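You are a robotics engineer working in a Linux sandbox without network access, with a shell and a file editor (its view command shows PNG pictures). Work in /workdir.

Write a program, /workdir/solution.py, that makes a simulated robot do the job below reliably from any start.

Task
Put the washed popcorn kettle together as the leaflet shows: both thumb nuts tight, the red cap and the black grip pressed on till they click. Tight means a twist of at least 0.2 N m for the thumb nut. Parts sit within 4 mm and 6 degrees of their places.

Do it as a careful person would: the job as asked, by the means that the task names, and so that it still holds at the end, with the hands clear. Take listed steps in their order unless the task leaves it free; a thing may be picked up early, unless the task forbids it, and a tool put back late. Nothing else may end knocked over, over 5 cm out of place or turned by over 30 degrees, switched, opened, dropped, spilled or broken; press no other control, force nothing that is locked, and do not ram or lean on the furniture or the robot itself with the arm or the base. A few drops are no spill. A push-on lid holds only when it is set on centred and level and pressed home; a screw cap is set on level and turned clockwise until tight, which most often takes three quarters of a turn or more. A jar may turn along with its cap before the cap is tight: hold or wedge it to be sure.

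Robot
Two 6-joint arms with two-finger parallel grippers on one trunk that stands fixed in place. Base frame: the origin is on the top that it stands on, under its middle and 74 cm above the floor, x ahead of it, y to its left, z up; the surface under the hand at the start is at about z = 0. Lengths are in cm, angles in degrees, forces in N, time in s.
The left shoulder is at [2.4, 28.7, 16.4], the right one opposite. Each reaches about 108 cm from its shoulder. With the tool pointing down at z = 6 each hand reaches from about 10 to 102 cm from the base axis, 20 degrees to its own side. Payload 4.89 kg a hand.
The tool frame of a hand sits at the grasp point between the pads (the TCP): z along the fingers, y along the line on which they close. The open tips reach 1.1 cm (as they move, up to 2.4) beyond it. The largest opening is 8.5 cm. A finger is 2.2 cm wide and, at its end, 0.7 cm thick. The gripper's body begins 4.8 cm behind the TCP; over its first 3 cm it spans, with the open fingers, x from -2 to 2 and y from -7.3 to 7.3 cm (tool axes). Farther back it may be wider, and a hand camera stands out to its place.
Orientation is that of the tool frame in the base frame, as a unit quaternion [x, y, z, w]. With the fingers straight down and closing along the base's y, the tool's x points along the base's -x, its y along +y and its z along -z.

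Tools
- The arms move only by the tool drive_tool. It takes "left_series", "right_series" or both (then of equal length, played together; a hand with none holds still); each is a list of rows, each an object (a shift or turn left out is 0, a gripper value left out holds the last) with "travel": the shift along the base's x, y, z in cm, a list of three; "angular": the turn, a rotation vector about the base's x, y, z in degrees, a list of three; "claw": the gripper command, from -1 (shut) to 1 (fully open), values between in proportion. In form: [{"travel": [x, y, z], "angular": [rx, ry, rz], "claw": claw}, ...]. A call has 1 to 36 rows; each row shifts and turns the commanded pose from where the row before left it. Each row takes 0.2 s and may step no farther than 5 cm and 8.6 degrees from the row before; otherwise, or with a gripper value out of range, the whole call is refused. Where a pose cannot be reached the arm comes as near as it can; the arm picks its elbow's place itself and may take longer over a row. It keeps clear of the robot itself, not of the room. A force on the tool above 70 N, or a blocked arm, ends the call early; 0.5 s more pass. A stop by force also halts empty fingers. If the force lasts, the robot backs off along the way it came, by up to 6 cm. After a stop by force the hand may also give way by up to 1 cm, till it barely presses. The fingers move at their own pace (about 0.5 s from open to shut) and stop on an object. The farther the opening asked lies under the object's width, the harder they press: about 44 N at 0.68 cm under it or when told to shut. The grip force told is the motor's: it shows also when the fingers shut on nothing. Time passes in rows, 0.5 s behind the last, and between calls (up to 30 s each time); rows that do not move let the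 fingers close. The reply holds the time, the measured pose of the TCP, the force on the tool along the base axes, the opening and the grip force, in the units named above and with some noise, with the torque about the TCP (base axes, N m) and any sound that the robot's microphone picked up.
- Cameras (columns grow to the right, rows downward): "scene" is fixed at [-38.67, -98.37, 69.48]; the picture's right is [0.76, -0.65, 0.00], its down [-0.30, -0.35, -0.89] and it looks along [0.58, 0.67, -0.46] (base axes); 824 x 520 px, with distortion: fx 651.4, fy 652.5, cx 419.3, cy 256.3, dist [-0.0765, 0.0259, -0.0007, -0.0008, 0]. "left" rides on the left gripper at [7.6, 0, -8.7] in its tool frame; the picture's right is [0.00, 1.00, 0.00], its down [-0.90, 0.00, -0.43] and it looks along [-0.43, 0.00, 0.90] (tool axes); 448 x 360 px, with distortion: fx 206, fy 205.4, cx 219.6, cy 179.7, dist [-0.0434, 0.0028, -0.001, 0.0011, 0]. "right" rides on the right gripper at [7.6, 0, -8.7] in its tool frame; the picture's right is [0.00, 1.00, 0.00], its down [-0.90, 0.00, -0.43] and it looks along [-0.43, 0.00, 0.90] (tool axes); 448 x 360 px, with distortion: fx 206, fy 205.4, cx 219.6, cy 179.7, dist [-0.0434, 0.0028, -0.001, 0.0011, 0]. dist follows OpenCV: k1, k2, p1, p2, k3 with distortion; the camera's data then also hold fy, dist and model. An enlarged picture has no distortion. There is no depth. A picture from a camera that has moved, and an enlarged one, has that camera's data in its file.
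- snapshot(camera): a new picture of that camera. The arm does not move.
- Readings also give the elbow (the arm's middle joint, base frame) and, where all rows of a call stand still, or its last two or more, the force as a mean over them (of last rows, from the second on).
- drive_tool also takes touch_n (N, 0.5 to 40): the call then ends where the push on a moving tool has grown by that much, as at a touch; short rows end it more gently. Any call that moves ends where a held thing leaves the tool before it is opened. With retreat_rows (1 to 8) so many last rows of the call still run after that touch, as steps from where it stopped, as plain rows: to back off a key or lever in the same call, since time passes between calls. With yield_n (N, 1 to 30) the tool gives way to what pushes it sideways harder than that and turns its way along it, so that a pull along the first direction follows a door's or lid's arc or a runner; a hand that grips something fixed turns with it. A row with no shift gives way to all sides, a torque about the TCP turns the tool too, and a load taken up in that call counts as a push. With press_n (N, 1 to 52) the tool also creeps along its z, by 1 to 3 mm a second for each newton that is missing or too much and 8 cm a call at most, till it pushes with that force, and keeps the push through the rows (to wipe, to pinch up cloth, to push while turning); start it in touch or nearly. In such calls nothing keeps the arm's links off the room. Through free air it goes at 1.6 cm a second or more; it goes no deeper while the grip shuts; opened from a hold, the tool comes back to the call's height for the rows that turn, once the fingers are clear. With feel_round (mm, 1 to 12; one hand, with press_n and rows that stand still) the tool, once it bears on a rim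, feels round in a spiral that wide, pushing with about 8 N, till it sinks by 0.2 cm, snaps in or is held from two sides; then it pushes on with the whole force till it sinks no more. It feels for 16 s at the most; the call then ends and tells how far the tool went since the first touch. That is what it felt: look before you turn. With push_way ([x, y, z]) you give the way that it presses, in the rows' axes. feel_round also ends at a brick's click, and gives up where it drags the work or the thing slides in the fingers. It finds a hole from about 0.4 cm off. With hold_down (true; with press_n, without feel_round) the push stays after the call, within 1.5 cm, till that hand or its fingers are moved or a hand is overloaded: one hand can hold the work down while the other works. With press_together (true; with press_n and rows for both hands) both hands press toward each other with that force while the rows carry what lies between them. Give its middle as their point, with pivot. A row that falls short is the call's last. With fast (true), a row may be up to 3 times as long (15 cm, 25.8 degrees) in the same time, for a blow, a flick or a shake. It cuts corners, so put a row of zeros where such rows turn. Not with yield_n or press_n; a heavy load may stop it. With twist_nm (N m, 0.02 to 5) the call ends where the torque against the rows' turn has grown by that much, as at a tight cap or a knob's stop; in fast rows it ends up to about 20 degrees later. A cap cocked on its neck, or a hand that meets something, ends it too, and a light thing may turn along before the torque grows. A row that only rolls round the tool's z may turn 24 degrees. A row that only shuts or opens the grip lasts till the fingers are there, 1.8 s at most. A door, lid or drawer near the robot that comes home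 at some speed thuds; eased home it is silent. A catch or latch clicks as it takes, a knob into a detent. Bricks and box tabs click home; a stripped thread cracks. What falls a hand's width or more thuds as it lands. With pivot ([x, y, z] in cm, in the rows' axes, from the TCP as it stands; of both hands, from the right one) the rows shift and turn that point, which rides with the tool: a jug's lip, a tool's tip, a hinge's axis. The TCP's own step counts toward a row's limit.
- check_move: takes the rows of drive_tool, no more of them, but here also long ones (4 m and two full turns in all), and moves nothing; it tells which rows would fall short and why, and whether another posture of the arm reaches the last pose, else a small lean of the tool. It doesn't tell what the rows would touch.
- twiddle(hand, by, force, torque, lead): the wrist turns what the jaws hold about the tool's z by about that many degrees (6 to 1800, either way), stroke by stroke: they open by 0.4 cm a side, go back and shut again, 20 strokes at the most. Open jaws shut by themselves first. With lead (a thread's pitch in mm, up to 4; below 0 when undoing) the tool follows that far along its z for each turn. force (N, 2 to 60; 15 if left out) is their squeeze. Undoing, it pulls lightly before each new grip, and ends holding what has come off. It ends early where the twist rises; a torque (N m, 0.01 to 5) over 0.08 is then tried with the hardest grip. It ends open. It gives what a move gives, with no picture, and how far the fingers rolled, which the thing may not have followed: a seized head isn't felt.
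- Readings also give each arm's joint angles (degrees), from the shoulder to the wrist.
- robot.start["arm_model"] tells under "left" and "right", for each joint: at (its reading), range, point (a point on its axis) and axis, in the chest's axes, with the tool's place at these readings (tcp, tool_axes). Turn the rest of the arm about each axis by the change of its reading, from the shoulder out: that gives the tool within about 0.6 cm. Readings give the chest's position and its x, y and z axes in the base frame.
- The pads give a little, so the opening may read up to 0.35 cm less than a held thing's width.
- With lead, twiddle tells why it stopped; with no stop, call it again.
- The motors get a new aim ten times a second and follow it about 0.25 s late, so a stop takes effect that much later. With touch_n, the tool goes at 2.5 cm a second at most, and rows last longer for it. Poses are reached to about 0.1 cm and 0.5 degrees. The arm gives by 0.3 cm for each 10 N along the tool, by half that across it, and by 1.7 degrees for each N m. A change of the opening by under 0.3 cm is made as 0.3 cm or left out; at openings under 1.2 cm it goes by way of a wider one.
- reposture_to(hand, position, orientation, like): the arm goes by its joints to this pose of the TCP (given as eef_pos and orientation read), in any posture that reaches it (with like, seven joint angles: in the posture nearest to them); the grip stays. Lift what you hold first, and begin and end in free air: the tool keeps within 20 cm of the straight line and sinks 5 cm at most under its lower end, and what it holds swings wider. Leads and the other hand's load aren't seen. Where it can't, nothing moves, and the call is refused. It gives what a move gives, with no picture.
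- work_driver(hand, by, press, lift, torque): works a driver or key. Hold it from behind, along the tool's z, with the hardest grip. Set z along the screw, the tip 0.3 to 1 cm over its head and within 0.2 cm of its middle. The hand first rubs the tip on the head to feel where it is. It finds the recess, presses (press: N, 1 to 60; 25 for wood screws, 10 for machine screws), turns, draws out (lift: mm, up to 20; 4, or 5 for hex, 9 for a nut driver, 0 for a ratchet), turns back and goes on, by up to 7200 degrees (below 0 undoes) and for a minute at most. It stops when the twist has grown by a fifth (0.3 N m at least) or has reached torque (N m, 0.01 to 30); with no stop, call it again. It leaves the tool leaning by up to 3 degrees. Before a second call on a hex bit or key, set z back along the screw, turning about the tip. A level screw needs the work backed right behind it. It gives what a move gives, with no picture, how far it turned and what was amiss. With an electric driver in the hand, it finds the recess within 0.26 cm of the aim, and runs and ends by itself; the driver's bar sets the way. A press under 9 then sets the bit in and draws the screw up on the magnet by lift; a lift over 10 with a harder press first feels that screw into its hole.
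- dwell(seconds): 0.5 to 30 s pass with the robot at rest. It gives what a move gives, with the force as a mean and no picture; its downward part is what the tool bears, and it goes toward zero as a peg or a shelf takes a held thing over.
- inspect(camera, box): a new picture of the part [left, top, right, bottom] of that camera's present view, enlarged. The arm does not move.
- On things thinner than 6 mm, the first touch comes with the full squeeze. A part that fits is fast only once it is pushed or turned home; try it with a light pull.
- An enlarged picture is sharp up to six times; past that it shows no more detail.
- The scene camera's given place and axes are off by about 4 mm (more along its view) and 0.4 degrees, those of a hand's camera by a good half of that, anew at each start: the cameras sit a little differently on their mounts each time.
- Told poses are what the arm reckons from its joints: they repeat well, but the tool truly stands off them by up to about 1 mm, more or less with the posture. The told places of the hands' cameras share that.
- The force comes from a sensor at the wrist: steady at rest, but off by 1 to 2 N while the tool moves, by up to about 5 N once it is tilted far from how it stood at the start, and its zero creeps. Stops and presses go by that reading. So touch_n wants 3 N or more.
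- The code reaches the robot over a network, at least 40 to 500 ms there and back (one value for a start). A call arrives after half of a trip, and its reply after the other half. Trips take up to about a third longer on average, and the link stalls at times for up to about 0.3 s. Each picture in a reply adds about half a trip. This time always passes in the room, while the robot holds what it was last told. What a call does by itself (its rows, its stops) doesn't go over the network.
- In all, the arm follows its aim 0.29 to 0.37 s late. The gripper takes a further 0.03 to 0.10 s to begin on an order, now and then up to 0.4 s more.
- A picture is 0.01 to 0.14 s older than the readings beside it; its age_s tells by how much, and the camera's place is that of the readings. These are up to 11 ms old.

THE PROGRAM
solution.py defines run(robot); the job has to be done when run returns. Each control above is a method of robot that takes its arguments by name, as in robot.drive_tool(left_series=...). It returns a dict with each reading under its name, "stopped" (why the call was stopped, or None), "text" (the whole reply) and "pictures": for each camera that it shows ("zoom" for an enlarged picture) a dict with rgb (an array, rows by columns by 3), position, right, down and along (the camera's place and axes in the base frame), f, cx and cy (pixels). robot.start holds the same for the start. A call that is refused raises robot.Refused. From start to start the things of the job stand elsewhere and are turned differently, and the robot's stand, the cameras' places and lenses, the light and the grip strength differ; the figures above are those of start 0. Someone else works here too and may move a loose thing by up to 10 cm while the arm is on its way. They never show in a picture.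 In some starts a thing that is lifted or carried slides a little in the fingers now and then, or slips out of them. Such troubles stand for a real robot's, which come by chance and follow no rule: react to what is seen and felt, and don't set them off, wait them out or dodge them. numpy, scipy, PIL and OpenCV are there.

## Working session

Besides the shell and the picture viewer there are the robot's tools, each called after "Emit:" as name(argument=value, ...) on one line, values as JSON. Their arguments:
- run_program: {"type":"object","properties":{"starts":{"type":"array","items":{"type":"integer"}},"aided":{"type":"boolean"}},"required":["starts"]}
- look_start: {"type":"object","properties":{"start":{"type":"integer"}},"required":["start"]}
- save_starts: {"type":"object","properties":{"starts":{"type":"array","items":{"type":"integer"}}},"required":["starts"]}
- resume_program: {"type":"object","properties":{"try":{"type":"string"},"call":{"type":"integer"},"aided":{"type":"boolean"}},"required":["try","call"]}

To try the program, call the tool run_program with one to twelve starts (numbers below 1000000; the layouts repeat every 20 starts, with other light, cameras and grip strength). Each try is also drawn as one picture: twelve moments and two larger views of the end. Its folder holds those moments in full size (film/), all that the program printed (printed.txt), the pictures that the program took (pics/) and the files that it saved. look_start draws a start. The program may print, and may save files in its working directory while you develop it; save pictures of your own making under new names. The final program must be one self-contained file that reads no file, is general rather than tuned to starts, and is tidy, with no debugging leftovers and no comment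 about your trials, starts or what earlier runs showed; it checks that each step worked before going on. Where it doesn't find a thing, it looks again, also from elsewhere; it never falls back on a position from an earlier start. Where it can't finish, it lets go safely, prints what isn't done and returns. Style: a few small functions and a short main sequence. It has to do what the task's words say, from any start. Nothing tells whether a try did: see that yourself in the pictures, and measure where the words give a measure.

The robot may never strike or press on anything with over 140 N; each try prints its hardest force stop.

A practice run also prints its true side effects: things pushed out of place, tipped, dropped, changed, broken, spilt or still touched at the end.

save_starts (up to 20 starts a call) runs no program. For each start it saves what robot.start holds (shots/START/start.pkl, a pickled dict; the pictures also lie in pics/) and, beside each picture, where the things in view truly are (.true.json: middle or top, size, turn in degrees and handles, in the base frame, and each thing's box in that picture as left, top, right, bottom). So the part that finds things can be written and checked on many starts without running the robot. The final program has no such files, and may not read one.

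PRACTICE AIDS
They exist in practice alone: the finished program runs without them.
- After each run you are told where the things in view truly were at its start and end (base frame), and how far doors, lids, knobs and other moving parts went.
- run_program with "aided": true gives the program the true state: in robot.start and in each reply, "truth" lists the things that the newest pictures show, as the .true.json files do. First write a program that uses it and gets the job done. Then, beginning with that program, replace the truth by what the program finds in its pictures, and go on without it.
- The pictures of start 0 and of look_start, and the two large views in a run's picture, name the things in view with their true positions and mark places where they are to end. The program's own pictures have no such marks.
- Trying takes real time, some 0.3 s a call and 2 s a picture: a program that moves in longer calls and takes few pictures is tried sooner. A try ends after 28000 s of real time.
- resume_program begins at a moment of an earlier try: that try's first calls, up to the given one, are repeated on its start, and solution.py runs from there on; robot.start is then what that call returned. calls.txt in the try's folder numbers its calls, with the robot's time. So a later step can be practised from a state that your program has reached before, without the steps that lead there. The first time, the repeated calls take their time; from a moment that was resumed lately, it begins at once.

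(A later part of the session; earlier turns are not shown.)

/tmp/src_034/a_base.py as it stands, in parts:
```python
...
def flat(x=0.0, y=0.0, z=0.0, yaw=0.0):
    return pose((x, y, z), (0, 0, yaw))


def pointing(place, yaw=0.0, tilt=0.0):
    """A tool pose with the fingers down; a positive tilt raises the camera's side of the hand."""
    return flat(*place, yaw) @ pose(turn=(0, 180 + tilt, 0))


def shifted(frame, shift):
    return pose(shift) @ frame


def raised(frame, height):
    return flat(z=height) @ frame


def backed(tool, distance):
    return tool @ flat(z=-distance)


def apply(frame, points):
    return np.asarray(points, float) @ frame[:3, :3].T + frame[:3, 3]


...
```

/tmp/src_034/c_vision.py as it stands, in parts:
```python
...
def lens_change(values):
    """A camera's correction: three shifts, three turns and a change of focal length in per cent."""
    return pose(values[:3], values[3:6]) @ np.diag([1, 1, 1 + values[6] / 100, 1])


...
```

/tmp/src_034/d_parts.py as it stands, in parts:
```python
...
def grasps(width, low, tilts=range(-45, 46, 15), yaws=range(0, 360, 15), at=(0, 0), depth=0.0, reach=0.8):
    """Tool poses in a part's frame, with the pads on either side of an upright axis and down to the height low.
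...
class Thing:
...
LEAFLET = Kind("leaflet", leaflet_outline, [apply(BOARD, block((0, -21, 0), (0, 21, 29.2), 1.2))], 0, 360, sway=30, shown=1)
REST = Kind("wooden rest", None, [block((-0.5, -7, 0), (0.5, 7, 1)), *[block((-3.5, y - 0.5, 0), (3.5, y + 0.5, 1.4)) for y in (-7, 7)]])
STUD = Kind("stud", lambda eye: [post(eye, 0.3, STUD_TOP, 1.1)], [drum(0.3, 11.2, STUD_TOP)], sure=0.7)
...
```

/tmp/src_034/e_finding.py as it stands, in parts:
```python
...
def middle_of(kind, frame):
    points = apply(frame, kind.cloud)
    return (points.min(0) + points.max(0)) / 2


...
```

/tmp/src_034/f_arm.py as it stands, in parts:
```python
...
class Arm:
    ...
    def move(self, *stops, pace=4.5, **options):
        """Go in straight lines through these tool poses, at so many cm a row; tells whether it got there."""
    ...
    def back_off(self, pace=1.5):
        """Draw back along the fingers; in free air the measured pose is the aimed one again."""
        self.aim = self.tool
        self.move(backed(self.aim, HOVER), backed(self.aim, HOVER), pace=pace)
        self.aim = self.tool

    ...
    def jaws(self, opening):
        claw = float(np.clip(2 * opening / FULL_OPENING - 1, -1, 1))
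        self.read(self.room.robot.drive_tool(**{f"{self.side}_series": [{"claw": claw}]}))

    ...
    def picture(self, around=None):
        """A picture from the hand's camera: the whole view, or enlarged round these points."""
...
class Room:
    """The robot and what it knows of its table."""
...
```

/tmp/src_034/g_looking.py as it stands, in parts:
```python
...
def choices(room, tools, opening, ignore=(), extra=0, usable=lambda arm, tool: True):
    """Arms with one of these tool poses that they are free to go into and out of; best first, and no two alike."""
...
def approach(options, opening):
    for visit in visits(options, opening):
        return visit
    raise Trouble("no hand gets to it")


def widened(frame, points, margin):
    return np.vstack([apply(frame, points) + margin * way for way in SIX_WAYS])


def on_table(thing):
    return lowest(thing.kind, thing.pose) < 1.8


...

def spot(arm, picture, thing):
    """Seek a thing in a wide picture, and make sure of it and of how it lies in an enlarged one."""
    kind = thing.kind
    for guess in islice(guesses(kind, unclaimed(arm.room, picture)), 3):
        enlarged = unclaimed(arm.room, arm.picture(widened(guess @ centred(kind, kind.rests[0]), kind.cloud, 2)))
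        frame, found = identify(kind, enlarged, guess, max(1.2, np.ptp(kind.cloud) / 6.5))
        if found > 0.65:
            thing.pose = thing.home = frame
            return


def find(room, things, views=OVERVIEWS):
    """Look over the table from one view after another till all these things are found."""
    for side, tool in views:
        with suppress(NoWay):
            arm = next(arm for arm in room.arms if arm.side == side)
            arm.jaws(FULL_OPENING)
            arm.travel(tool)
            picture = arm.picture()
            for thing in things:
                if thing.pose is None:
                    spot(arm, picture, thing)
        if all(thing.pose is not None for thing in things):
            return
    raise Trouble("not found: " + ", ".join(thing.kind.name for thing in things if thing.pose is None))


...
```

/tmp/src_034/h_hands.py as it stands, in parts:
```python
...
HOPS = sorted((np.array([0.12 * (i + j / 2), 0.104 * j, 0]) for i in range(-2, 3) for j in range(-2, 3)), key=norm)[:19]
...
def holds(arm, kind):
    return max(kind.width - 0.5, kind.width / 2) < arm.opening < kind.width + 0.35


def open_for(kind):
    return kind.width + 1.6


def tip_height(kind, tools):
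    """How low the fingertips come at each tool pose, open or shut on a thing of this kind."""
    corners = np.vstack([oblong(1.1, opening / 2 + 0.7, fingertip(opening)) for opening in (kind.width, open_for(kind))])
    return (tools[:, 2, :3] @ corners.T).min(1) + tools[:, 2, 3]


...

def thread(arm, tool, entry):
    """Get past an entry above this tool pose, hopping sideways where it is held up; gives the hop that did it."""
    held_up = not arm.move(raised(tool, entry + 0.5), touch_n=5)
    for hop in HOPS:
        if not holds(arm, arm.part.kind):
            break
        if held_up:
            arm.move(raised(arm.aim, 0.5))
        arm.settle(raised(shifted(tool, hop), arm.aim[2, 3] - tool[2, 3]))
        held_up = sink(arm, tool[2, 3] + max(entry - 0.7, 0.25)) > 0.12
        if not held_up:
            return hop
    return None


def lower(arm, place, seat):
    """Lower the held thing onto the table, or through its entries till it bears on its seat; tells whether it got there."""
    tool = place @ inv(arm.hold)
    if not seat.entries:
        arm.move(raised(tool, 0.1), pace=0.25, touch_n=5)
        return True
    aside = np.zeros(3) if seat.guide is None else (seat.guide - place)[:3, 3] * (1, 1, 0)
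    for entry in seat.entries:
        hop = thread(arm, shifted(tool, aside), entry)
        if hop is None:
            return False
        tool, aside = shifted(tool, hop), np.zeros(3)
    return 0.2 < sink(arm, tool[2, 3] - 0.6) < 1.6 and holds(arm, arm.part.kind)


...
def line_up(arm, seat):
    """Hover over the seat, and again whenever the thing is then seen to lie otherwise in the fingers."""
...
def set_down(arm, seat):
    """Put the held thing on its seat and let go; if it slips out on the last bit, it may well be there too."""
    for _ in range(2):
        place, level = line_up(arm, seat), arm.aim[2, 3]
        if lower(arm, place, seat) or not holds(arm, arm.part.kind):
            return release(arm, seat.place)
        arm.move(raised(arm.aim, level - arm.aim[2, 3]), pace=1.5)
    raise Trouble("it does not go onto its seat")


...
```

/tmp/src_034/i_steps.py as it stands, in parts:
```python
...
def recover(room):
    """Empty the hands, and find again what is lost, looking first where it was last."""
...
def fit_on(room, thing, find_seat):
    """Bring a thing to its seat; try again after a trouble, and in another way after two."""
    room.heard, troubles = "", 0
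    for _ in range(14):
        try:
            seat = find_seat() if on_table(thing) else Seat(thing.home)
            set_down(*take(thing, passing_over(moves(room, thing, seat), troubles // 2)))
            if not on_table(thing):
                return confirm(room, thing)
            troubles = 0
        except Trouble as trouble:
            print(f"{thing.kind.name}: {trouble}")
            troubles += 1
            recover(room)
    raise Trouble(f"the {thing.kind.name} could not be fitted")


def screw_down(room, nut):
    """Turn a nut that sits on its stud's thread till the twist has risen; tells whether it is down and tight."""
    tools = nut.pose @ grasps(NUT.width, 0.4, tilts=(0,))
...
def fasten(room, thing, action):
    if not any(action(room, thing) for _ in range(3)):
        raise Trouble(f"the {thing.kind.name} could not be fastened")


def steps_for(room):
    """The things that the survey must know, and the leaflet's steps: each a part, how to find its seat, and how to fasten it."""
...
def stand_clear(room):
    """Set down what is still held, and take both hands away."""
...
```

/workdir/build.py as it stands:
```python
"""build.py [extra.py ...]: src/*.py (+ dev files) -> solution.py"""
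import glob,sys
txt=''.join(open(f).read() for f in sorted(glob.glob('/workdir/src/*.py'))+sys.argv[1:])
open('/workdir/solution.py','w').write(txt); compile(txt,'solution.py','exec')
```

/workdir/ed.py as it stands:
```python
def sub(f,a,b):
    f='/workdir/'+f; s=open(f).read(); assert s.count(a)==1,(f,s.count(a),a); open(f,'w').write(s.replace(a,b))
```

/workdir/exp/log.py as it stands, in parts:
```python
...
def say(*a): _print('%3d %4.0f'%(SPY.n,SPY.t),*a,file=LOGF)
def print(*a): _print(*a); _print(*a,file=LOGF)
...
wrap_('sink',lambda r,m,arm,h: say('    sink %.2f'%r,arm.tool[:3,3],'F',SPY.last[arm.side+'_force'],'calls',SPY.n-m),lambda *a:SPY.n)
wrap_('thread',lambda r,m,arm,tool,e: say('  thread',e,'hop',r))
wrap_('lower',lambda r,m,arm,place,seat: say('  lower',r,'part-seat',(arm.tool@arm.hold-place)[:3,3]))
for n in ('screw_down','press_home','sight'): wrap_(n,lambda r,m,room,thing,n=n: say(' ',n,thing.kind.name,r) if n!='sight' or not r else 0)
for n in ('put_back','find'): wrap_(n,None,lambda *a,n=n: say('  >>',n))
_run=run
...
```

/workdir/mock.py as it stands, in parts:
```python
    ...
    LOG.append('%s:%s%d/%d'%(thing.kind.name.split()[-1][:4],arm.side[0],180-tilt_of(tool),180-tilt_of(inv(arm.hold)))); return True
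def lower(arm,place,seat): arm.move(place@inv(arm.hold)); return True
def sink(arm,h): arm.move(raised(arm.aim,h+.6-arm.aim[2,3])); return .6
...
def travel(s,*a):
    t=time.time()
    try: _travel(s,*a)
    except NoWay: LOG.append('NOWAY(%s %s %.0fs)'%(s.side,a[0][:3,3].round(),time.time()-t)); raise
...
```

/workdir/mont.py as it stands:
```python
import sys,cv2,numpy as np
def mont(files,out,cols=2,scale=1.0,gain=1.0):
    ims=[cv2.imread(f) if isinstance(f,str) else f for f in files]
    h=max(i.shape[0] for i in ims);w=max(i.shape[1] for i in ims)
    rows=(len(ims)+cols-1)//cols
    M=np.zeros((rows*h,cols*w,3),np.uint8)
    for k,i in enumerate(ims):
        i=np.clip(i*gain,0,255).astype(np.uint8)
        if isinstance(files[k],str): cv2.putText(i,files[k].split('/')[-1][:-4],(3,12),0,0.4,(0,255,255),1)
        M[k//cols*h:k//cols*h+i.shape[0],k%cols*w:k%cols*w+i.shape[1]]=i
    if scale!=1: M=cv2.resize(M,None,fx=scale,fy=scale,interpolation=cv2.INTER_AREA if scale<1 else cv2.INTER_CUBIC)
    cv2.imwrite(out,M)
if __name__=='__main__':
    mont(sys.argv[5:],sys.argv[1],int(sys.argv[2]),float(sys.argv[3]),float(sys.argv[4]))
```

View /tmp/m.png

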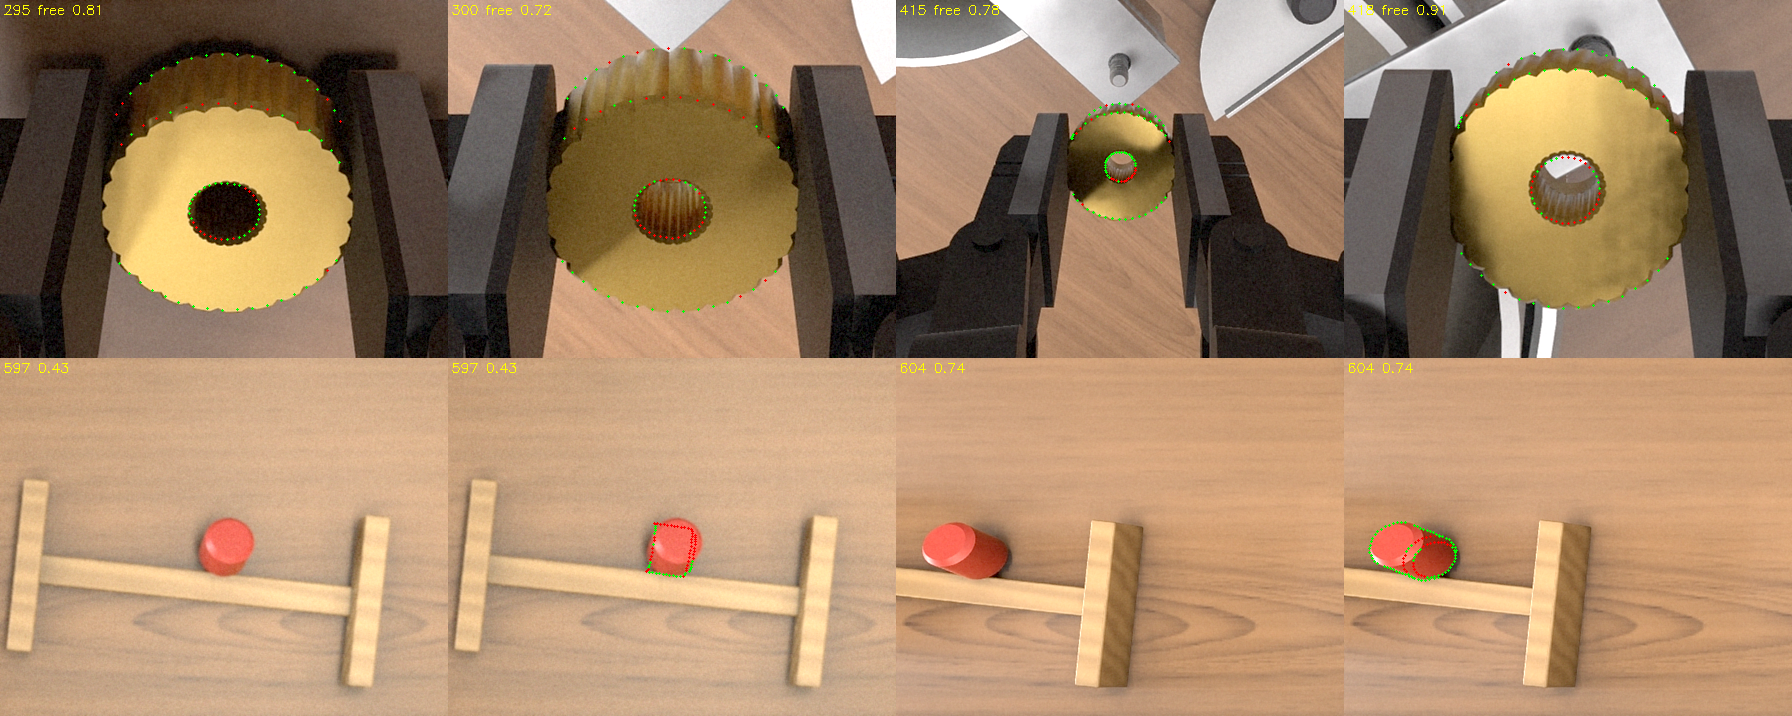

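```bash
cd /workdir && cat src/e_finding.py; for d in runs/02[5-9]_* runs/03[0-4]_*; do f=$d/log.txt; [ -f $f ] || f=$d/printed.txt; awk -v d=${d#runs/} '/=====/{k=$4" "$5} /left the tool/{printf "%s DROP %s\n", d,k} /SLID/{printf "%s slid %s\n", d,k}' $f; done | uniq -c | awk '{printf "%s;", $0} END{print ""}' | sed 's/start//g; s/  */ /g'
```

```text
# ---------------------------------------------------------------- finding things in a picture

TABLE = ((-6, -76), (76, 66))       # the part of the top that is searched


def middle_of(kind, frame):
    points = apply(frame, kind.cloud)
    return (points.min(0) + points.max(0)) / 2


def lowest(kind, frame):
    return apply(frame, kind.cloud)[:, 2].min()


def centred(kind, rest):
    return shifted(rest, -middle_of(kind, rest) * (1, 1, 0))


def turns_freely(kind, frame):
    """Whether a turn about the vertical leaves the thing as it is."""
    return not kind.period and abs(frame[2, 2]) > 0.99


def grid(area, step):
    return np.stack(np.meshgrid(*[np.arange(*span, step) for span in np.transpose(area)], 0, indexing="ij"), -1)[:, :, 0]


def stencil(shape, whole, step):
    """A filter that gives the mean within a level shape, less the mean on the free table just round it."""
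    size, band = int(np.abs(whole).max() / step) + 7, 1.4 / step
    within = np.zeros((2 * size + 1, 2 * size + 1), np.float32)
    shrink = 1 - np.minimum(0.3 / np.maximum(norm(shape, axis=1, keepdims=True), 0.1), 1)
    for share in (1, 0.8, 0.6, 0.4):
        within[tuple(np.round(shape * shrink * share / step + size).astype(int).T)] = 1
    hulls = [cv2.convexHull(np.round(points[:, ::-1] / step + size).astype(np.int32)) for points in (shape, whole)]
    near, away = [cv2.distanceTransform(cv2.fillConvexPoly(np.ones(within.shape, np.uint8), hull, 0), cv2.DIST_L2, 5) for hull in hulls]
    around = (away > 0.4 * band) & (near <= band)
    return within / within.sum() - around / around.sum(dtype=np.float32)


def guesses(kind, picture):
    """Spots on the table (level poses) where the picture has the kind's tint in its shape, best first."""
    rest = centred(kind, kind.rests[0])
    points, level = apply(rest, kind.cloud), apply(rest, (0, 0, kind.level))[2]
    size = norm(points[:, :2], axis=1).max()
    step = np.clip(size / 25, 0.25, 0.7)
    places = grid(TABLE, step)
    tinted = picture.tint_at(kind.tint, places + level * UP, 0.4)
    sway = 0.5 if turns_freely(kind, rest) else min(kind.sway, (kind.period or 360) / 2)
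    yaws = np.arange(-sway, sway, np.clip(np.degrees(2.5 * step / size), 5, 20))
    shapes = [apply(flat(yaw=yaw), points)[:, :2] for yaw in yaws]
    scores = np.array([cv2.filter2D(tinted, -1, stencil(shape[np.abs(points[:, 2] - level) < 2.2], shape, step)) for shape in shapes])
    yaws, scores = yaws[scores.argmax(0)], scores.max(0)
    while scores.max() > 0.5:
        spot = np.unravel_index(scores.argmax(), scores.shape)
        yield flat(*places[spot], yaws[spot])
        scores[norm(places - places[spot], axis=2) < size + 0.5] = 0


def refine(kind, picture, frame, reach, sway):
    """Fit a resting thing's pose within this reach and sway; also tells what share of its outline is seen."""
    middle = middle_of(kind, frame)
    size = norm(apply(frame, kind.cloud)[:, :2] - middle[:2], axis=1).max()
    step = max(1.5 / picture.pixels_per_cm(middle), reach / 14)
    turn = 1e-6 if turns_freely(kind, frame) else 12 if size > 3 else min(sway, (kind.period or 360) / 2)
    turns = np.arange(0, turn, min(np.degrees(2 * step / size), 3 if kind.period else 8))
    starts = [flat(*middle, yaw) @ pose(-middle) @ frame for yaw in np.unique([turns, -turns])]
    rough = slide(kind.outline, picture, starts, reach, step)
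    frame, found = fit(kind.outline, [picture], rough, (0.3, 0.3, 0, 0, 0, 6), np.geomspace(min(step, size / 10), 0.025, 3))
    return frame, found * min(Trace(picture, kind.outline, frame).share / kind.shown, 1)


def identify(kind, picture, spot, reach, expected=()):
    """In which of its ways a thing lies at about this spot: its pose, and the share of its outline that is seen."""
    fits = [refine(kind, picture, frame, reach, 45) for frame in expected]
    if len(kind.rests) > len(fits):
        fits += [refine(kind, picture, spot @ centred(kind, rest), reach, 180) for rest in kind.rests]
    evidence = [(found - 0.5) * len(Trace(picture, kind.outline, frame).points) for frame, found in fits]
    return fits[np.argmax([1.2 * evidence[0], *evidence[1:]])]


def table_edge(picture):
    """How far the table's warm colour reaches to the left."""
    places = grid(((10, 35), (50, 80)), 0.5)
    warmth = np.median(sample(picture.chroma, picture.project(places))[..., 0], 0)
    return places[0, np.gradient(warmth).argmin(), 1]
 3 025_69 slid inner pot; 1 025_69 slid stirrer [; 1 025_69 slid spacer [; 1 025_69 DROP spacer [; 1 025_69 slid crossbar [; 2 025_69 DROP thumb nut; 1 025_69 slid thumb nut; 1 025_69 slid half lid; 1 025_69 DROP half lid; 1 025_69 slid half lid; 1 025_70 DROP inner pot; 1 025_70 slid inner pot; 2 025_70 slid stirrer [; 2 025_70 slid spacer [; 1 025_71 slid inner pot; 1 025_71 slid stirrer [; 1 025_71 slid spacer [; 1 025_72 DROP inner pot; 1 025_72 slid inner pot; 7 025_72 slid stirrer [; 1 025_72 slid spacer [; 1 027_79 slid inner pot; 1 027_79 slid crossbar [; 1 027_79 slid shaft bush; 1 027_79 slid black grip; 1 027_86 slid inner pot; 1 027_86 slid stirrer [; 1 027_86 slid spacer [; 2 027_86 slid thumb nut; 1 027_86 slid drive gear; 1 028_100 slid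 inner pot; 1 028_100 slid crossbar [; 1 028_110 slid inner pot; 9 028_110 slid stirrer [; 1 028_93 slid inner pot; 1 028_93 slid stirrer [; 2 028_93 slid spacer [; 1 028_93 slid crossbar [; 3 028_93 slid shaft bush; 1 028_94 slid inner pot; 1 028_94 slid spacer [; 1 028_94 slid thumb nut; 1 028_95 slid inner pot; 2 028_95 slid stirrer [; 1 028_95 slid spacer [; 1 028_95 slid crossbar [; 1 028_96 slid inner pot; 1 028_96 slid stirrer [; 1 028_96 slid spacer [; 1 028_97 slid inner pot; 1 028_97 slid crossbar [; 1 028_98 slid inner pot; 1 028_98 slid stirrer [; 1 028_98 slid thumb nut; 1 031_113 slid inner pot; 3 031_113 slid stirrer [; 1 031_113 slid thumb nut; 1 031_116 slid inner pot; 1 031_116 slid stirrer [; 1 031_116 slid half lid; 1 031_117 slid inner pot; 1 031_117 slid stirrer [; 1 031_117 DROP crossbar [; 1 031_117 slid thumb nut; 1 031_117 slid half lid; 3 031_118 slid inner pot; 2 031_118 slid thumb nut; 1 031_121 slid inner pot; 1 031_121 slid thumb nut; 1 031_122 slid inner pot; 1 031_122 slid stirrer [; 1 031_122 DROP drive gear; 2 031_123 slid inner pot; 2 031_123 slid crossbar [; 1 031_123 slid thumb nut; 1 031_123 slid drive gear; 1 031_124 slid inner pot; 2 031_124 slid stirrer [; 1 031_124 slid thumb nut; 1 031_124 slid half lid; 1 031_125 slid inner pot; 1 031_125 slid stirrer [; 2 031_125 slid half lid; 1 031_125 slid drive gear; 1 031_130 slid inner pot; 1 031_130 slid spacer [; 1 031_130 slid crossbar [; 1 031_130 slid black grip; 1 033_126 DROP inner pot; 2 033_126 slid stirrer [; 1 033_126 slid spacer [; 2 033_126 DROP crossbar [; 1 033_126 slid crossbar [; 1 033_127 slid inner pot; 1 033_127 slid stirrer [; 1 033_127 slid crossbar [; 3 033_127 slid half lid; 1 033_127 slid black grip; 2 033_128 slid inner pot; 1 033_128 slid spacer [; 2 033_128 slid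 crossbar [; 1 033_128 slid thumb nut; 1 033_128 DROP shaft bush; 1 033_129 slid inner pot; 1 033_129 slid spacer [; 1 033_129 slid crossbar [; 2 033_129 slid half lid; 1 033_129 DROP black grip; 1 033_131 slid inner pot; 2 033_132 slid inner pot; 1 033_132 slid half lid; 1 033_134 slid inner pot; 1 033_134 slid stirrer [; 1 033_135 slid inner pot; 2 033_135 slid spacer [; 2 033_135 slid thumb nut; 1 033_135 slid red cap; 1 033_139 slid inner pot; 1 033_139 slid crossbar [; 2 033_139 slid half lid; 1 033_140 slid inner pot; 2 033_140 slid stirrer [; 2 033_140 slid spacer [; 1 033_140 DROP crossbar [; 1 033_140 slid crossbar [; 1 033_140 slid half lid; 2 033_140 slid black grip; 1 033_140 slid red cap; 1 033_141 slid inner pot; 1 033_141 slid spacer [; 1 033_141 slid crossbar [; 3 033_141 slid thumb nut; 2 033_141 slid half lid; 1 033_142 slid inner pot; 1 033_142 slid half lid; 1 033_142 slid black grip; 2 034_143 slid inner pot; 1 034_144 slid inner pot; 1 034_144 slid stirrer [; 1 034_144 slid crossbar [; 1 034_144 DROP half lid; 1 034_144 slid shaft bush; 1 034_144 DROP red cap; 1 034_145 slid inner pot; 2 034_145 DROP thumb nut; 1 034_145 slid black grip; 1 034_145 slid red cap; 2 034_146 slid inner pot; 1 034_146 slid stirrer [; 3 034_146 slid spacer [; 1 034_146 slid crossbar [; 1 034_146 slid black grip; 1 034_147 slid spacer [; 1 034_147 slid thumb nut; 1 034_147 DROP thumb nut; 4 034_147 slid half lid; 1 034_148 slid inner pot; 2 034_148 slid stirrer [; 3 034_148 slid spacer [; 1 034_148 slid half lid; 1 034_148 slid drive gear; 2 034_148 slid black grip; 1 034_149 slid inner pot; 1 034_149 slid stirrer [; 1 034_149 slid drive gear; 1 034_150 slid inner pot; 1 034_150 slid spacer [; 1 034_150 slid shaft bush; 1 034_150 slid drive gear; 2 034_151 slid inner pot;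 1 034_151 slid stirrer [; 1 034_151 slid spacer [; 1 034_151 slid thumb nut; 1 034_152 slid inner pot; 1 034_153 slid inner pot; 1 034_153 slid crossbar [; 1 034_153 slid half lid; 1 034_154 slid inner pot; 1 034_154 slid spacer [; 1 034_154 slid crossbar [; 1 034_154 slid half lid;
```

```bash
cd /workdir && for d in runs/03[1-4]_*; do f=$d/log.txt; [ -f $f ] || f=$d/printed.txt; awk '/=====/{k=$4" "$5; sub(/\[.*/,"",k)} /thread/&&/hop/{ z=($0 ~ /hop \[0\. 0\. 0\.\]/)?"first":"HOP"; print k,$4,z}' $f; done | sort | uniq -c
```

```text
      1 black grip 2.13 HOP
     31 black grip 2.13 first
      3 crossbar  1.72 HOP
     31 crossbar  1.72 first
      1 crossbar  4.5 HOP
     33 crossbar  4.5 first
     33 drive gear 2.6 first
      3 half lid 0.9 HOP
     63 half lid 0.9 first
     34 inner pot 4.8 first
     34 inner pot 6.8 first
      2 red cap 0.85 HOP
     29 red cap 0.85 first
     33 shaft bush 4.0 first
      2 spacer  3.3 HOP
     66 spacer  3.3 first
     34 stirrer  2.3 first
     34 stirrer  7.9 first
     11 thumb nut 0.64 HOP
     60 thumb nut 0.64 first
```

```bash
cd /workdir && cat > /tmp/e.py <<'E'
from ed import sub
H='src/h_hands.py'
sub(H,'''def thread(arm, tool, entry):
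    """Get past an entry above this tool pose, hopping sideways where it is held up; gives the hop that did it."""
    held_up = not arm.move(raised(tool, entry + 0.5), touch_n=5)
    for hop in HOPS:''','''def thread(arm, tool, entry, hops):
    """Get past an entry above this tool pose, hopping sideways where it is held up; gives the hop that did it."""
    held_up = not arm.move(raised(tool, entry + 0.5), touch_n=5)
    for hop in hops:''')
sub(H,'arm.move(raised(arm.aim, 0.5))\n','arm.move(raised(arm.aim, 0.7))\n')
sub(H,'def lower(arm, place, seat):','def lower(arm, place, seat, hops=()):')
sub(H,'hop = thread(arm, shifted(tool, aside), entry)','hop = thread(arm, shifted(tool, aside), entry, hops)')
sub(H,'''    """Put the held thing on its seat and let go; if it slips out on the last bit, it may well be there too."""
    for _ in range(2):
        place, level = line_up(arm, seat), arm.aim[2, 3]
        if lower(arm, place, seat) or''','''    """Put the held thing on its seat, feeling ever wider for it, and let go; if it slips out on the last bit, it may be there too."""
    for count in (1, 7, 19):
        place, level = line_up(arm, seat), arm.aim[2, 3]
        if lower(arm, place, seat, HOPS[:count]) or''')
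open(H,'a').write('''

def pinch_up(room, thing):
    """Pinch a thing across its middle from above, however it lies or leans, and lift it."""
    kind, middle = thing.kind, middle_of(thing.kind, thing.pose)
    tools = np.vstack([grasps(kind.width, max(middle[2] - below, 0.1), (-15, 0, 15), at=middle[:2]) for below in (0.4, 0)])
    widths = np.ptp(tools[:, :3, 1] @ apply(thing.pose, kind.cloud).T, axis=1)
    tools = tools[np.abs(widths - kind.width) < 0.45]
    arm, tool = approach(choices(room, tools, open_for(kind), [thing], tip_height(kind, tools)), open_for(kind))
    if not arm.move(tool, touch_n=5):
        arm.move(backed(arm.aim, 0.2))
    arm.jaws(0)
    arm.part, arm.hold = thing, inv(arm.tool) @ thing.pose
    if not holds(arm, kind):
        arm.jaws(open_for(kind))
    arm.back_off()
''')
S='src/i_steps.py'
sub(S,'''    """Bring a thing to its seat; try again after a trouble, and in another way after two."""''','''    """Bring a thing to its seat; try again after a trouble, in another way after two, and from a free spot after three."""''')
sub(S,'''            troubles += 1
            recover(room)
''','''            troubles += 1
            recover(room)
        if troubles % 4 == 3 and on_table(thing):
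            with suppress(Trouble):
                pinch_up(room, thing)
            recover(room)
''')
G='src/g_looking.py'
sub(G,'def spot(arm, picture, thing):','def spot(arm, picture, thing, sure):')
sub(G,'if found > 0.65:','if found > sure:')
sub(G,'''    """Look over the table from one view after another till all these things are found."""
    for side, tool in views:''','''    """Look over the table from one view after another till all these things are found; a second round is less strict."""
    for sure, (side, tool) in product((0.65, 0.45), views):''')
sub(G,'spot(arm, picture, thing)\n','spot(arm, picture, thing, sure)\n')
sub('exp/log.py',"lambda r,m,arm,tool,e: say('  thread'","lambda r,m,arm,tool,e,h: say('  thread'")
sub('exp/log.py',"lambda r,m,arm,place,seat: say('  lower'","lambda r,m,arm,place,*a: say('  lower'")
sub('exp/log.py',"for n in ('put_back','find')","for n in ('put_back','find','pinch_up')")
sub('mock.py',"def lower(arm,place,seat):","def lower(arm,place,seat,h=()):")
E
PYTHONPATH=. python3 /tmp/e.py; ls exp
```

```text
common.py
e1.py
e2.py
e3.py
e4.py
e5.py
e6.py
flip.py
lay.py
log.py
selfcol.py
selfcol2.py
slant.py
survey_only.py
```

```bash
cd /workdir && grep -E "mount|calib|edge|see . leaflet|see . crossbar" runs/034_start144/log.txt | head -12; sed -n '580,586p' runs/034_start144/calls.txt; grep -E "see . (half lid|thumb nut|drive gear|black grip) .* (9.7|11.1|12.5|6.9) *\]" runs/034_start144/log.txt | cut -c1-100
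```

```text
  7   11 edge 53.0
 13   17    see r leaflet 0.77 at [ 63.86 -34.31   0.  ] yaw -0.4 tilt 0 n 114 d [-0.12 -0.31] -0.4 
 44   56   calib 0.97 [35.01 -7.02  0.01  0.    0.   -0.15]
 44   56   mount left [ 0.12 -0.24  0.19 -0.12  0.03 -0.  ] 0.9976
 70   93   calib 0.95 [34.98 -7.05 -0.    0.    0.   -0.02]
 70   93   mount right [-0.03 -0.09 -0.12 -0.03  0.24 -0.01] 0.9967
 75  105    see r crossbar 1.00 at [ 48.43 -36.2    1.4 ] yaw -5.5 tilt 0 n 228 d [ 0.19 -0.17] -1.4 
 75  105    see r crossbar 0.68 at [ 48.34 -35.68   0.  ] yaw -5.5 tilt 0 n 228 d [0.1  0.35] -1.4 
246  362    see r crossbar 0.99 at [ 48.45 -36.27   1.4 ] yaw -5.5 tilt 0 n 208 d [ 0.02 -0.07] 0.0 
246  362    see r crossbar 0.99 at [ 48.45 -36.27   1.4 ] yaw -5.5 tilt 0 n 208 d [ 0.02 -0.07] 0.0 
246  362    see r crossbar 0.46 at [ 48.62 -35.34   0.  ] yaw -5.2 tilt 0 n 208 d [0.19 0.86] 0.3 
278  412    see r crossbar 0.80 at [34.99 -7.07 10.6 ] yaw 0.2 tilt 0 n 208 d [ 0.01 -0.04] 0.1 
580 1242.2 s inspect
581 1242.6 s check_move
582 1243.9 s drive_tool
583 1244.6 s check_move
584 1247.6 s drive_tool
585 1249.3 s drive_tool
586 1249.7 s check_move
367  872    see r thumb nut 0.81 at [34.99  3.36 11.1 ] yaw -0.0 tilt 0 n 111 d [ 0.01 -0.  ] 0.0 
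370  876    see r thumb nut 0.90 at [ 34.88 -17.47  11.1 ] yaw -0.0 tilt 0 n 111 d [-0.07 -0.01] 0.0
399  926    see l half lid 0.83 at [34.88 -7.1   9.7 ] yaw -0.2 tilt 0 n 246 d [-0.05 -0.04] 0.1 
403  936    see l thumb nut 0.77 at [34.94  3.32 11.1 ] yaw -0.0 tilt 0 n 111 d [-0.04 -0.04] -0.0 
408  946    see r thumb nut 0.91 at [ 34.87 -17.46  11.1 ] yaw -0.0 tilt 0 n 111 d [-0.08 -0.01] 0.0
431  982    see l thumb nut 0.77 at [34.94  3.32 11.1 ] yaw -0.0 tilt 0 n 111 d [-0.03 -0.04] -0.0 
436  992    see r thumb nut 0.92 at [ 34.87 -17.44  11.1 ] yaw -0.0 tilt 0 n 111 d [-0.08  0.01] 0.0
463 1039    see l half lid 1.00 at [35.01 -7.1   9.7 ] yaw 179.8 tilt 0 n 235 d [ 0.1  -0.04] 0.0 
523 1140    see l drive gear 0.81 at [34.87 -7.17 12.5 ] yaw -1.1 tilt 0 n 276 d [-0.03 -0.02] -0.1 
549 1181    see l black grip 0.90 at [22.07 -6.83  6.9 ] yaw -0.0 tilt 0 n 144 d [0.11 0.14] -0.0 
```

```bash
cd /workdir && python3 -c "
import cv2
im=cv2.imread('runs/034_start144/film/11_1304s.png'); print(im.shape)
im=cv2.imread('runs/034_start144/film.png'); print(im.shape)
h=im.shape[0]; cv2.imwrite('/tmp/m.png',im[int(h*.55):])"
```

```text
(400, 640, 3)
(1000, 1280, 3)
```

View /tmp/m.png

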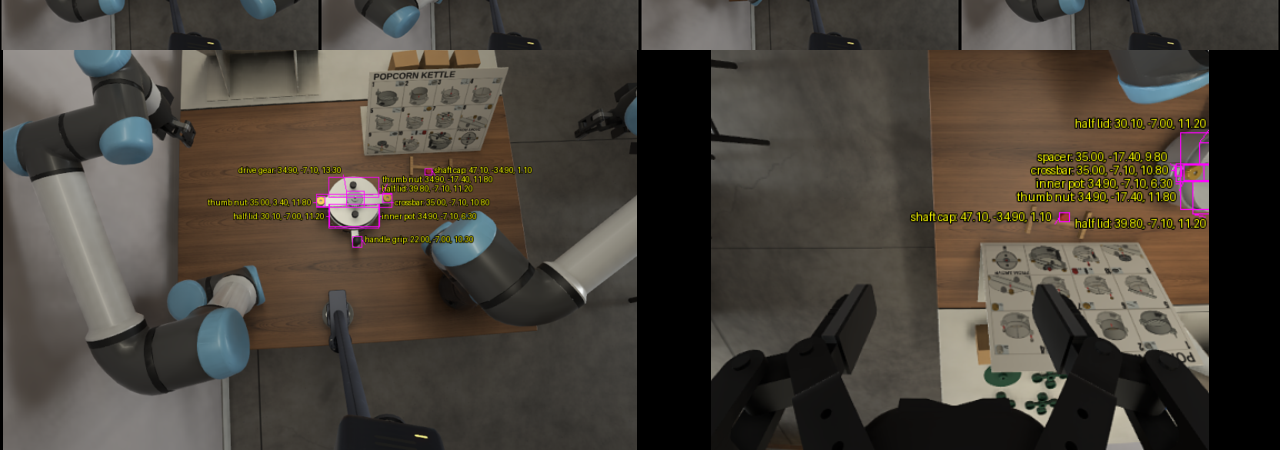

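```bash
cd /workdir && cat > exp/r144.py <<'E'
def _run(robot):
    room=Room(robot); (shell,leaflet,bar),steps=steps_for(room); room.wall=56.5
    r,l=room.arms
    l.mount=lens_change(np.array([0.12,-0.24,0.19,-0.12,0.03,0,-0.24])); r.mount=lens_change(np.array([-0.03,-0.09,-0.12,-0.03,0.24,-0.01,-0.33]))
    shell.pose=K=flat(34.93,-7.07); leaflet.pose=flat(63.86,-34.31,0,-.4)
    room.things.append(Thing(REST,flat(48.43,-36.2,0,-5.5)))
    P=[flat(z=2.2),flat(z=2.5),flat(0,10.4,9),flat(0,-10.4,9),flat(z=10.6),flat(0,10.4,11.1),flat(0,-10.4,11.1),flat(z=9.7),flat(z=9.7,yaw=180),flat(z=11.1),flat(z=12.5),flat(-13,0,6.9)]
    for (t,_,_),p in zip(steps,P): t.pose=t.home=K@p
    cap,find_seat,action=steps[-1]; cap.home=r.tool
    r.jaws(8); r.travel(pointing((36,-36,8),0,-25)); r.picture(widened(room.things[-1].pose,REST.cloud,0))
    try:
        recover(room); fit_on(room,cap,find_seat); fasten(room,cap,action)
    except Trouble as e: print('Stopped',e)
    stand_clear(room)
E
sed -i 's/\[block((-0.5, -7, 0), (0.5, 7, 1))/[block((-0.5, -7, 0), (0.5, 7, 0.5))/' src/d_parts.py && python3 build.py exp/log.py exp/r144.py && python3 mock.py 4
```

```text
The kettle is put together.
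4 cpu 19 robot 511 pot:l0/0 stir:r15/14 spac:r0/0 spac:r0/0 cros:r19/19 nut:r14/15 nut:r15/14 lid:l30/29 lid:l0/0 bush:r15/14 gear:l15/15 grip:l41/45 cap:r15/15
```

Emit:
resume_program(try="034_start144", call=584)

```text
start 144: the program ran to its end; ended at 1248 s after 0 calls; force stops 0; side effects: none; picture: runs/035_start144/film.png
truly, at the start (base frame, cm): inner pot middle [54.1, 20.8, 4.1], turned 141.0 degrees; stirrer middle [21.6, -35.1, 6.3], turned 9.0 degrees; crossbar middle [48.5, -36.2, 1.7], turned -95.0 degrees; spacer middle [17.6, -4.4, 0.8], turned 107.0 degrees; half lid middle [11.3, 22.7, 1.5], turned 65.0 degrees; spacer middle [33.9, -25.4, 0.8], turned 61.0 degrees; half lid middle [35.1, 22.4, 1.5], turned -73.0 degrees; shaft bush middle [30.1, -61.6, 0.7], turned -117.0 degrees; drive gear middle [38.3, 37.1, 0.8], turned 131.0 degrees; thumb nut middle [5.2, -8.8, 0.8], turned 55.0 degrees; thumb nut middle [27.7, -47.4, 0.8], turned 71.0 degrees; shaft cap middle [33.4, -38.9, 0.9], turned 30.0 degrees; handle grip middle [23.7, 17.1, 1.3], turned 20.0 degrees; kettle leaflet middle [63.9, -34.0, 13.3], turned -90.0 degrees; kettle shell middle [32.2, -7.0, 6.2], turned -90.0 degrees; wooden rest middle [48.5, -36.2, 0.7], turned -95.0 degrees
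truly, at the end (base frame, cm): inner pot middle [34.9, -7.1, 6.3], turned 111.0 degrees; crossbar middle [35.0, -7.1, 10.8], turned 90.0 degrees; half lid middle [30.1, -7.0, 11.2], turned -90.0 degrees; half lid middle [39.8, -7.1, 11.2], turned 90.0 degrees; drive gear middle [34.9, -7.1, 13.3], turned 179.0 degrees; thumb nut middle [34.9, -17.4, 11.8], turned -2.0 degrees; thumb nut middle [35.0, 3.4, 11.8], turned 0.0 degrees; shaft cap middle [47.1, -34.9, 1.1], turned 132.0 degrees; handle grip middle [22.0, -7.0, 10.3], turned 75.0 degrees; wooden rest middle [48.6, -36.1, 0.7], turned -96.0 degrees; kettle leaflet middle [63.9, -34.0, 13.3], turned -90.0 degrees; kettle shell middle [32.2, -7.0, 6.2], turned -90.0 degrees
Traceback (most recent call last):
  File "solution.py", line 1502, in run
    try: _run(SPY)
         ~~~~^^^^^
  File "solution.py", line 1506, in _run
    room=Room(robot); (shell,leaflet,bar),steps=steps_for(room); room.wall=56.5
  File "solution.py", line 860, in __init__
    self.arms = [Arm(self, side) for side in ("right", "left")]
                 ~~~^^^^^^^^^^^^
  File "solution.py", line 749, in __init__
    self.aim, self.lens = self.tool, room.robot.start["pictures"][side]
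                                     ~~~~~~~~~~~~~~~~~~~~~~~~~~~~^^^^^^
KeyError: 'right'
```

```bash
cd /workdir && sed -i "s/^    room=Room(robot); (shell/    robot.start=dict(robot.start,pictures={a:robot.snapshot(camera=a)['pictures'][a] for a in ('left','right')})\n&/" exp/r144.py && python3 build.py exp/log.py exp/r144.py
```

```text
(no output)
```

Emit:
resume_program(try="034_start144", call=584)

```text
start 144: the program ran to its end; ended at 1252 s after 3 calls; force stops 0; side effects: none; picture: runs/036_start144/film.png
truly, at the start (base frame, cm): inner pot middle [54.1, 20.8, 4.1], turned 141.0 degrees; stirrer middle [21.6, -35.1, 6.3], turned 9.0 degrees; crossbar middle [48.5, -36.2, 1.7], turned -95.0 degrees; spacer middle [17.6, -4.4, 0.8], turned 107.0 degrees; half lid middle [11.3, 22.7, 1.5], turned 65.0 degrees; spacer middle [33.9, -25.4, 0.8], turned 61.0 degrees; half lid middle [35.1, 22.4, 1.5], turned -73.0 degrees; shaft bush middle [30.1, -61.6, 0.7], turned -117.0 degrees; drive gear middle [38.3, 37.1, 0.8], turned 131.0 degrees; thumb nut middle [5.2, -8.8, 0.8], turned 55.0 degrees; thumb nut middle [27.7, -47.4, 0.8], turned 71.0 degrees; shaft cap middle [33.4, -38.9, 0.9], turned 30.0 degrees; handle grip middle [23.7, 17.1, 1.3], turned 20.0 degrees; kettle leaflet middle [63.9, -34.0, 13.3], turned -90.0 degrees; kettle shell middle [32.2, -7.0, 6.2], turned -90.0 degrees; wooden rest middle [48.5, -36.2, 0.7], turned -95.0 degrees
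truly, at the end (base frame, cm): inner pot middle [34.9, -7.1, 6.3], turned 111.0 degrees; stirrer middle [34.9, -7.1, 8.8], turned -91.0 degrees; crossbar middle [35.0, -7.1, 10.8], turned 90.0 degrees; half lid middle [30.1, -7.0, 11.2], turned -90.0 degrees; half lid middle [39.8, -7.1, 11.2], turned 90.0 degrees; drive gear middle [34.9, -7.1, 13.3], turned 179.0 degrees; thumb nut middle [34.9, -17.4, 11.8], turned -2.0 degrees; thumb nut middle [35.0, 3.4, 11.8], turned 0.0 degrees; shaft cap middle [49.9, -18.6, 0.9], turned -50.0 degrees; handle grip middle [22.0, -7.0, 10.3], turned 75.0 degrees; kettle shell middle [32.2, -7.0, 6.2], turned -90.0 degrees; wooden rest middle [48.5, -36.2, 0.7], turned -95.0 degrees; kettle leaflet middle [63.9, -34.0, 13.3], turned -90.0 degrees
Traceback (most recent call last):
  File "solution.py", line 1502, in run
    try: _run(SPY)
         ~~~~^^^^^
  File "solution.py", line 1515, in _run
    r.jaws(8); r.travel(pointing((36,-36,8),0,-25)); r.picture(widened(room.things[-1].pose,REST.cloud,0))
               ~~~~~~~~^^^^^^^^^^^^^^^^^^^^^^^^^^^^
  File "solution.py", line 1466, in g
    try: r=f(*a,**k)
           ~^^^^^^^^
  File "solution.py", line 826, in travel
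    raise NoWay(f"the {self.side} arm has no free way")
<run_path>.NoWay: the right arm has no free way
```

```bash
cd /workdir && sed -i 's/pointing((36,-36,8),0,-25)/pointing((36,-36,10),0,0)/' exp/r144.py && python3 build.py exp/log.py exp/r144.py
```

```text
(no output)
```

Emit:
resume_program(try="034_start144", call=596)

```text
start 144: the program ran to its end; ended at 1394 s after 76 calls; force stops 0; side effects: none; picture: runs/037_start144/film.png
truly, at the start (base frame, cm): inner pot middle [54.1, 20.8, 4.1], turned 141.0 degrees; stirrer middle [21.6, -35.1, 6.3], turned 9.0 degrees; crossbar middle [48.5, -36.2, 1.7], turned -95.0 degrees; spacer middle [17.6, -4.4, 0.8], turned 107.0 degrees; half lid middle [11.3, 22.7, 1.5], turned 65.0 degrees; spacer middle [33.9, -25.4, 0.8], turned 61.0 degrees; half lid middle [35.1, 22.4, 1.5], turned -73.0 degrees; shaft bush middle [30.1, -61.6, 0.7], turned -117.0 degrees; drive gear middle [38.3, 37.1, 0.8], turned 131.0 degrees; thumb nut middle [5.2, -8.8, 0.8], turned 55.0 degrees; thumb nut middle [27.7, -47.4, 0.8], turned 71.0 degrees; shaft cap middle [33.4, -38.9, 0.9], turned 30.0 degrees; handle grip middle [23.7, 17.1, 1.3], turned 20.0 degrees; kettle leaflet middle [63.9, -34.0, 13.3], turned -90.0 degrees; kettle shell middle [32.2, -7.0, 6.2], turned -90.0 degrees; wooden rest middle [48.5, -36.2, 0.7], turned -95.0 degrees
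truly, at the end (base frame, cm): inner pot middle [34.9, -7.1, 6.3], turned 111.0 degrees; crossbar middle [35.0, -7.1, 10.8], turned 90.0 degrees; spacer middle [35.0, -17.4, 9.8], turned 77.0 degrees; half lid middle [30.1, -7.0, 11.2], turned -90.0 degrees; half lid middle [39.8, -7.1, 11.2], turned 90.0 degrees; drive gear middle [34.9, -7.1, 13.3], turned 179.0 degrees; thumb nut middle [34.9, -17.4, 11.8], turned -2.0 degrees; thumb nut middle [35.0, 3.4, 11.8], turned 0.0 degrees; shaft cap middle [35.0, -7.1, 15.0], turned 13.0 degrees; handle grip middle [22.0, -7.0, 10.3], turned 75.0 degrees
```

```bash
cd /workdir && cut -c1-130 runs/037_start144/log.txt; ls runs/037_start144/pics/*.png | head -30; python3 mont.py /tmp/m.png 4 1 1 $(ls runs/037_start144/pics/*zoom.png | tail -n +1 | head -12)
```

```text
  6 1271   >> find
 11 1278    see r red cap 0.54 at [ 50.9 -22.1   0. ] yaw -0.5 tilt 0 n 111 d [0.16 0.15] -0.0 
 11 1278    see r red cap 0.66 at [ 50.1  -21.64   1.  ] yaw 150.3 tilt 90 n 127 d [-1.5   0.61] 150.8 
 11 1278    see r red cap 0.46 at [ 50.81 -22.06   1.7 ] yaw 179.5 tilt 180 n 111 d [0.06 0.19] -0.0 
 11 1278 ===== red cap [ 50.1 -21.6] real 27
 15 1283    see r shaft 0.90 at [34.9  -7.13  2.5 ] yaw -1.8 tilt 0 n 109 d [-0.03 -0.06] -1.8 
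 19 1288    see r red cap 0.90 at [ 50.07 -21.6    1.  ] yaw 150.5 tilt 90 n 122 d [-0.03  0.05] 0.2 
 19 1288    see r red cap 0.44 at [ 50.88 -22.04   0.  ] yaw 150.3 tilt 0 n 111 d [0.04 0.02] -0.0 
 19 1288    see r red cap 0.90 at [ 50.07 -21.6    1.  ] yaw 150.5 tilt 90 n 122 d [-0.03  0.05] 0.2 
 19 1288    see r red cap 0.37 at [ 50.72 -21.96   1.7 ] yaw -29.7 tilt 180 n 111 d [-0.11  0.1 ] -0.0 
 24 1296    shut 0.86 w 1.95 [ 0.    0.02  0.02 -0.16  0.   -0.  ]
 24 1296    free 0.96 w 1.95 [-0.15 -0.    0.1  -0.18 -1.37  0.  ]
 26 1298   took right lean 0/90 hold [ 1.28 -0.01  1.73] w 1.95
 26 1298   >> STAGING [ 32.85 -33.99] tilt 90 -> 90
 29 1306    free 1.00 w 1.95 [ 0.   -0.02  0.04  0.28  0.09  0.  ]
 29 1306   firm  w 1.95
 30 1312   lower True part-seat [-0.01  0.03  0.05]
 36 1324    see r shaft 0.91 at [34.91 -7.11  2.5 ] yaw -1.1 tilt 0 n 109 d [-0.02 -0.04] -1.1 
 40 1330    see r red cap 0.96 at [ 32.83 -34.     1.  ] yaw -0.6 tilt 90 n 96 d [-0.02 -0.01] -0.6 
 40 1330    see r red cap 0.45 at [ 32.2  -33.99   0.  ] yaw -0.0 tilt 0 n 111 d [0.2 0. ] -0.0 
 40 1330    see r red cap 0.96 at [ 32.83 -34.     1.  ] yaw -0.6 tilt 90 n 96 d [-0.02 -0.01] -0.6 
 40 1330    see r red cap 0.34 at [ 32.1  -33.99   1.7 ] yaw 180.0 tilt 180 n 111 d [0.09 0.  ] -0.0 
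 48 1342    shut 0.79 w 1.95 [ 0.   -0.08  0.02  0.52  0.    0.  ]
 48 1342    free 0.90 w 1.95 [-0.17 -0.01 -0.1  -0.31  0.98 -0.  ]
 50 1344   took right lean 0/90 hold [-1.21 -0.01  1.8 ] w 1.95
 53 1350    free 1.00 w 1.95 [-0.03  0.07 -0.01  0.22  0.33 -0.  ]
 53 1350   SLID [-0.03  0.07 -0.01  0.22  0.33 -0.01] w 1.95
 56 1353    free 1.00 w 1.95 [ 0.01 -0.01 -0.01  0.09  0.01 -0.  ]
 56 1353   firm  w 1.95
 59 1358     sink 0.01 [36.29 -5.9  15.73] F [-0.8, 4.5, -2.4] calls 1
 59 1358   thread 0.85 hop [0. 0. 0.]
 61 1362     sink 0.63 [36.24 -5.88 15.5 ] F [-1.6, 4.4, -0.3] calls 2
 61 1362   lower True part-seat [-0.01 -0.02  0.04]
 64 1365    see r red cap 0.95 at [34.82 -7.24 14.25] yaw -1.1 tilt 0 n 96 d [-0.09 -0.13] -0.0 
 70 1379     sink 0.99 [34.88 -7.19 18.36] F [0.8, 1.3, 0.6] calls 2
 71 1381   HEARD snap
 71 1381   press 16 [34.89, -7.2, 18.22] [-1.2, 1.5, 14.8] [-0.03, 0.17, -0.01]
 72 1385   press_home red cap True
 76 1394 END real 145 cpu 5
runs/037_start144/pics/652_right.png
runs/037_start144/pics/653_left.png
runs/037_start144/pics/654_right.png
runs/037_start144/pics/658_zoom.png
runs/037_start144/pics/662_right.png
runs/037_start144/pics/663_zoom.png
runs/037_start144/pics/667_zoom.png
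runs/037_start144/pics/671_zoom.png
runs/037_start144/pics/676_zoom.png
runs/037_start144/pics/681_zoom.png
runs/037_start144/pics/689_zoom.png
runs/037_start144/pics/693_zoom.png
runs/037_start144/pics/701_zoom.png
runs/037_start144/pics/706_zoom.png
runs/037_start144/pics/709_zoom.png
runs/037_start144/pics/717_zoom.png
```

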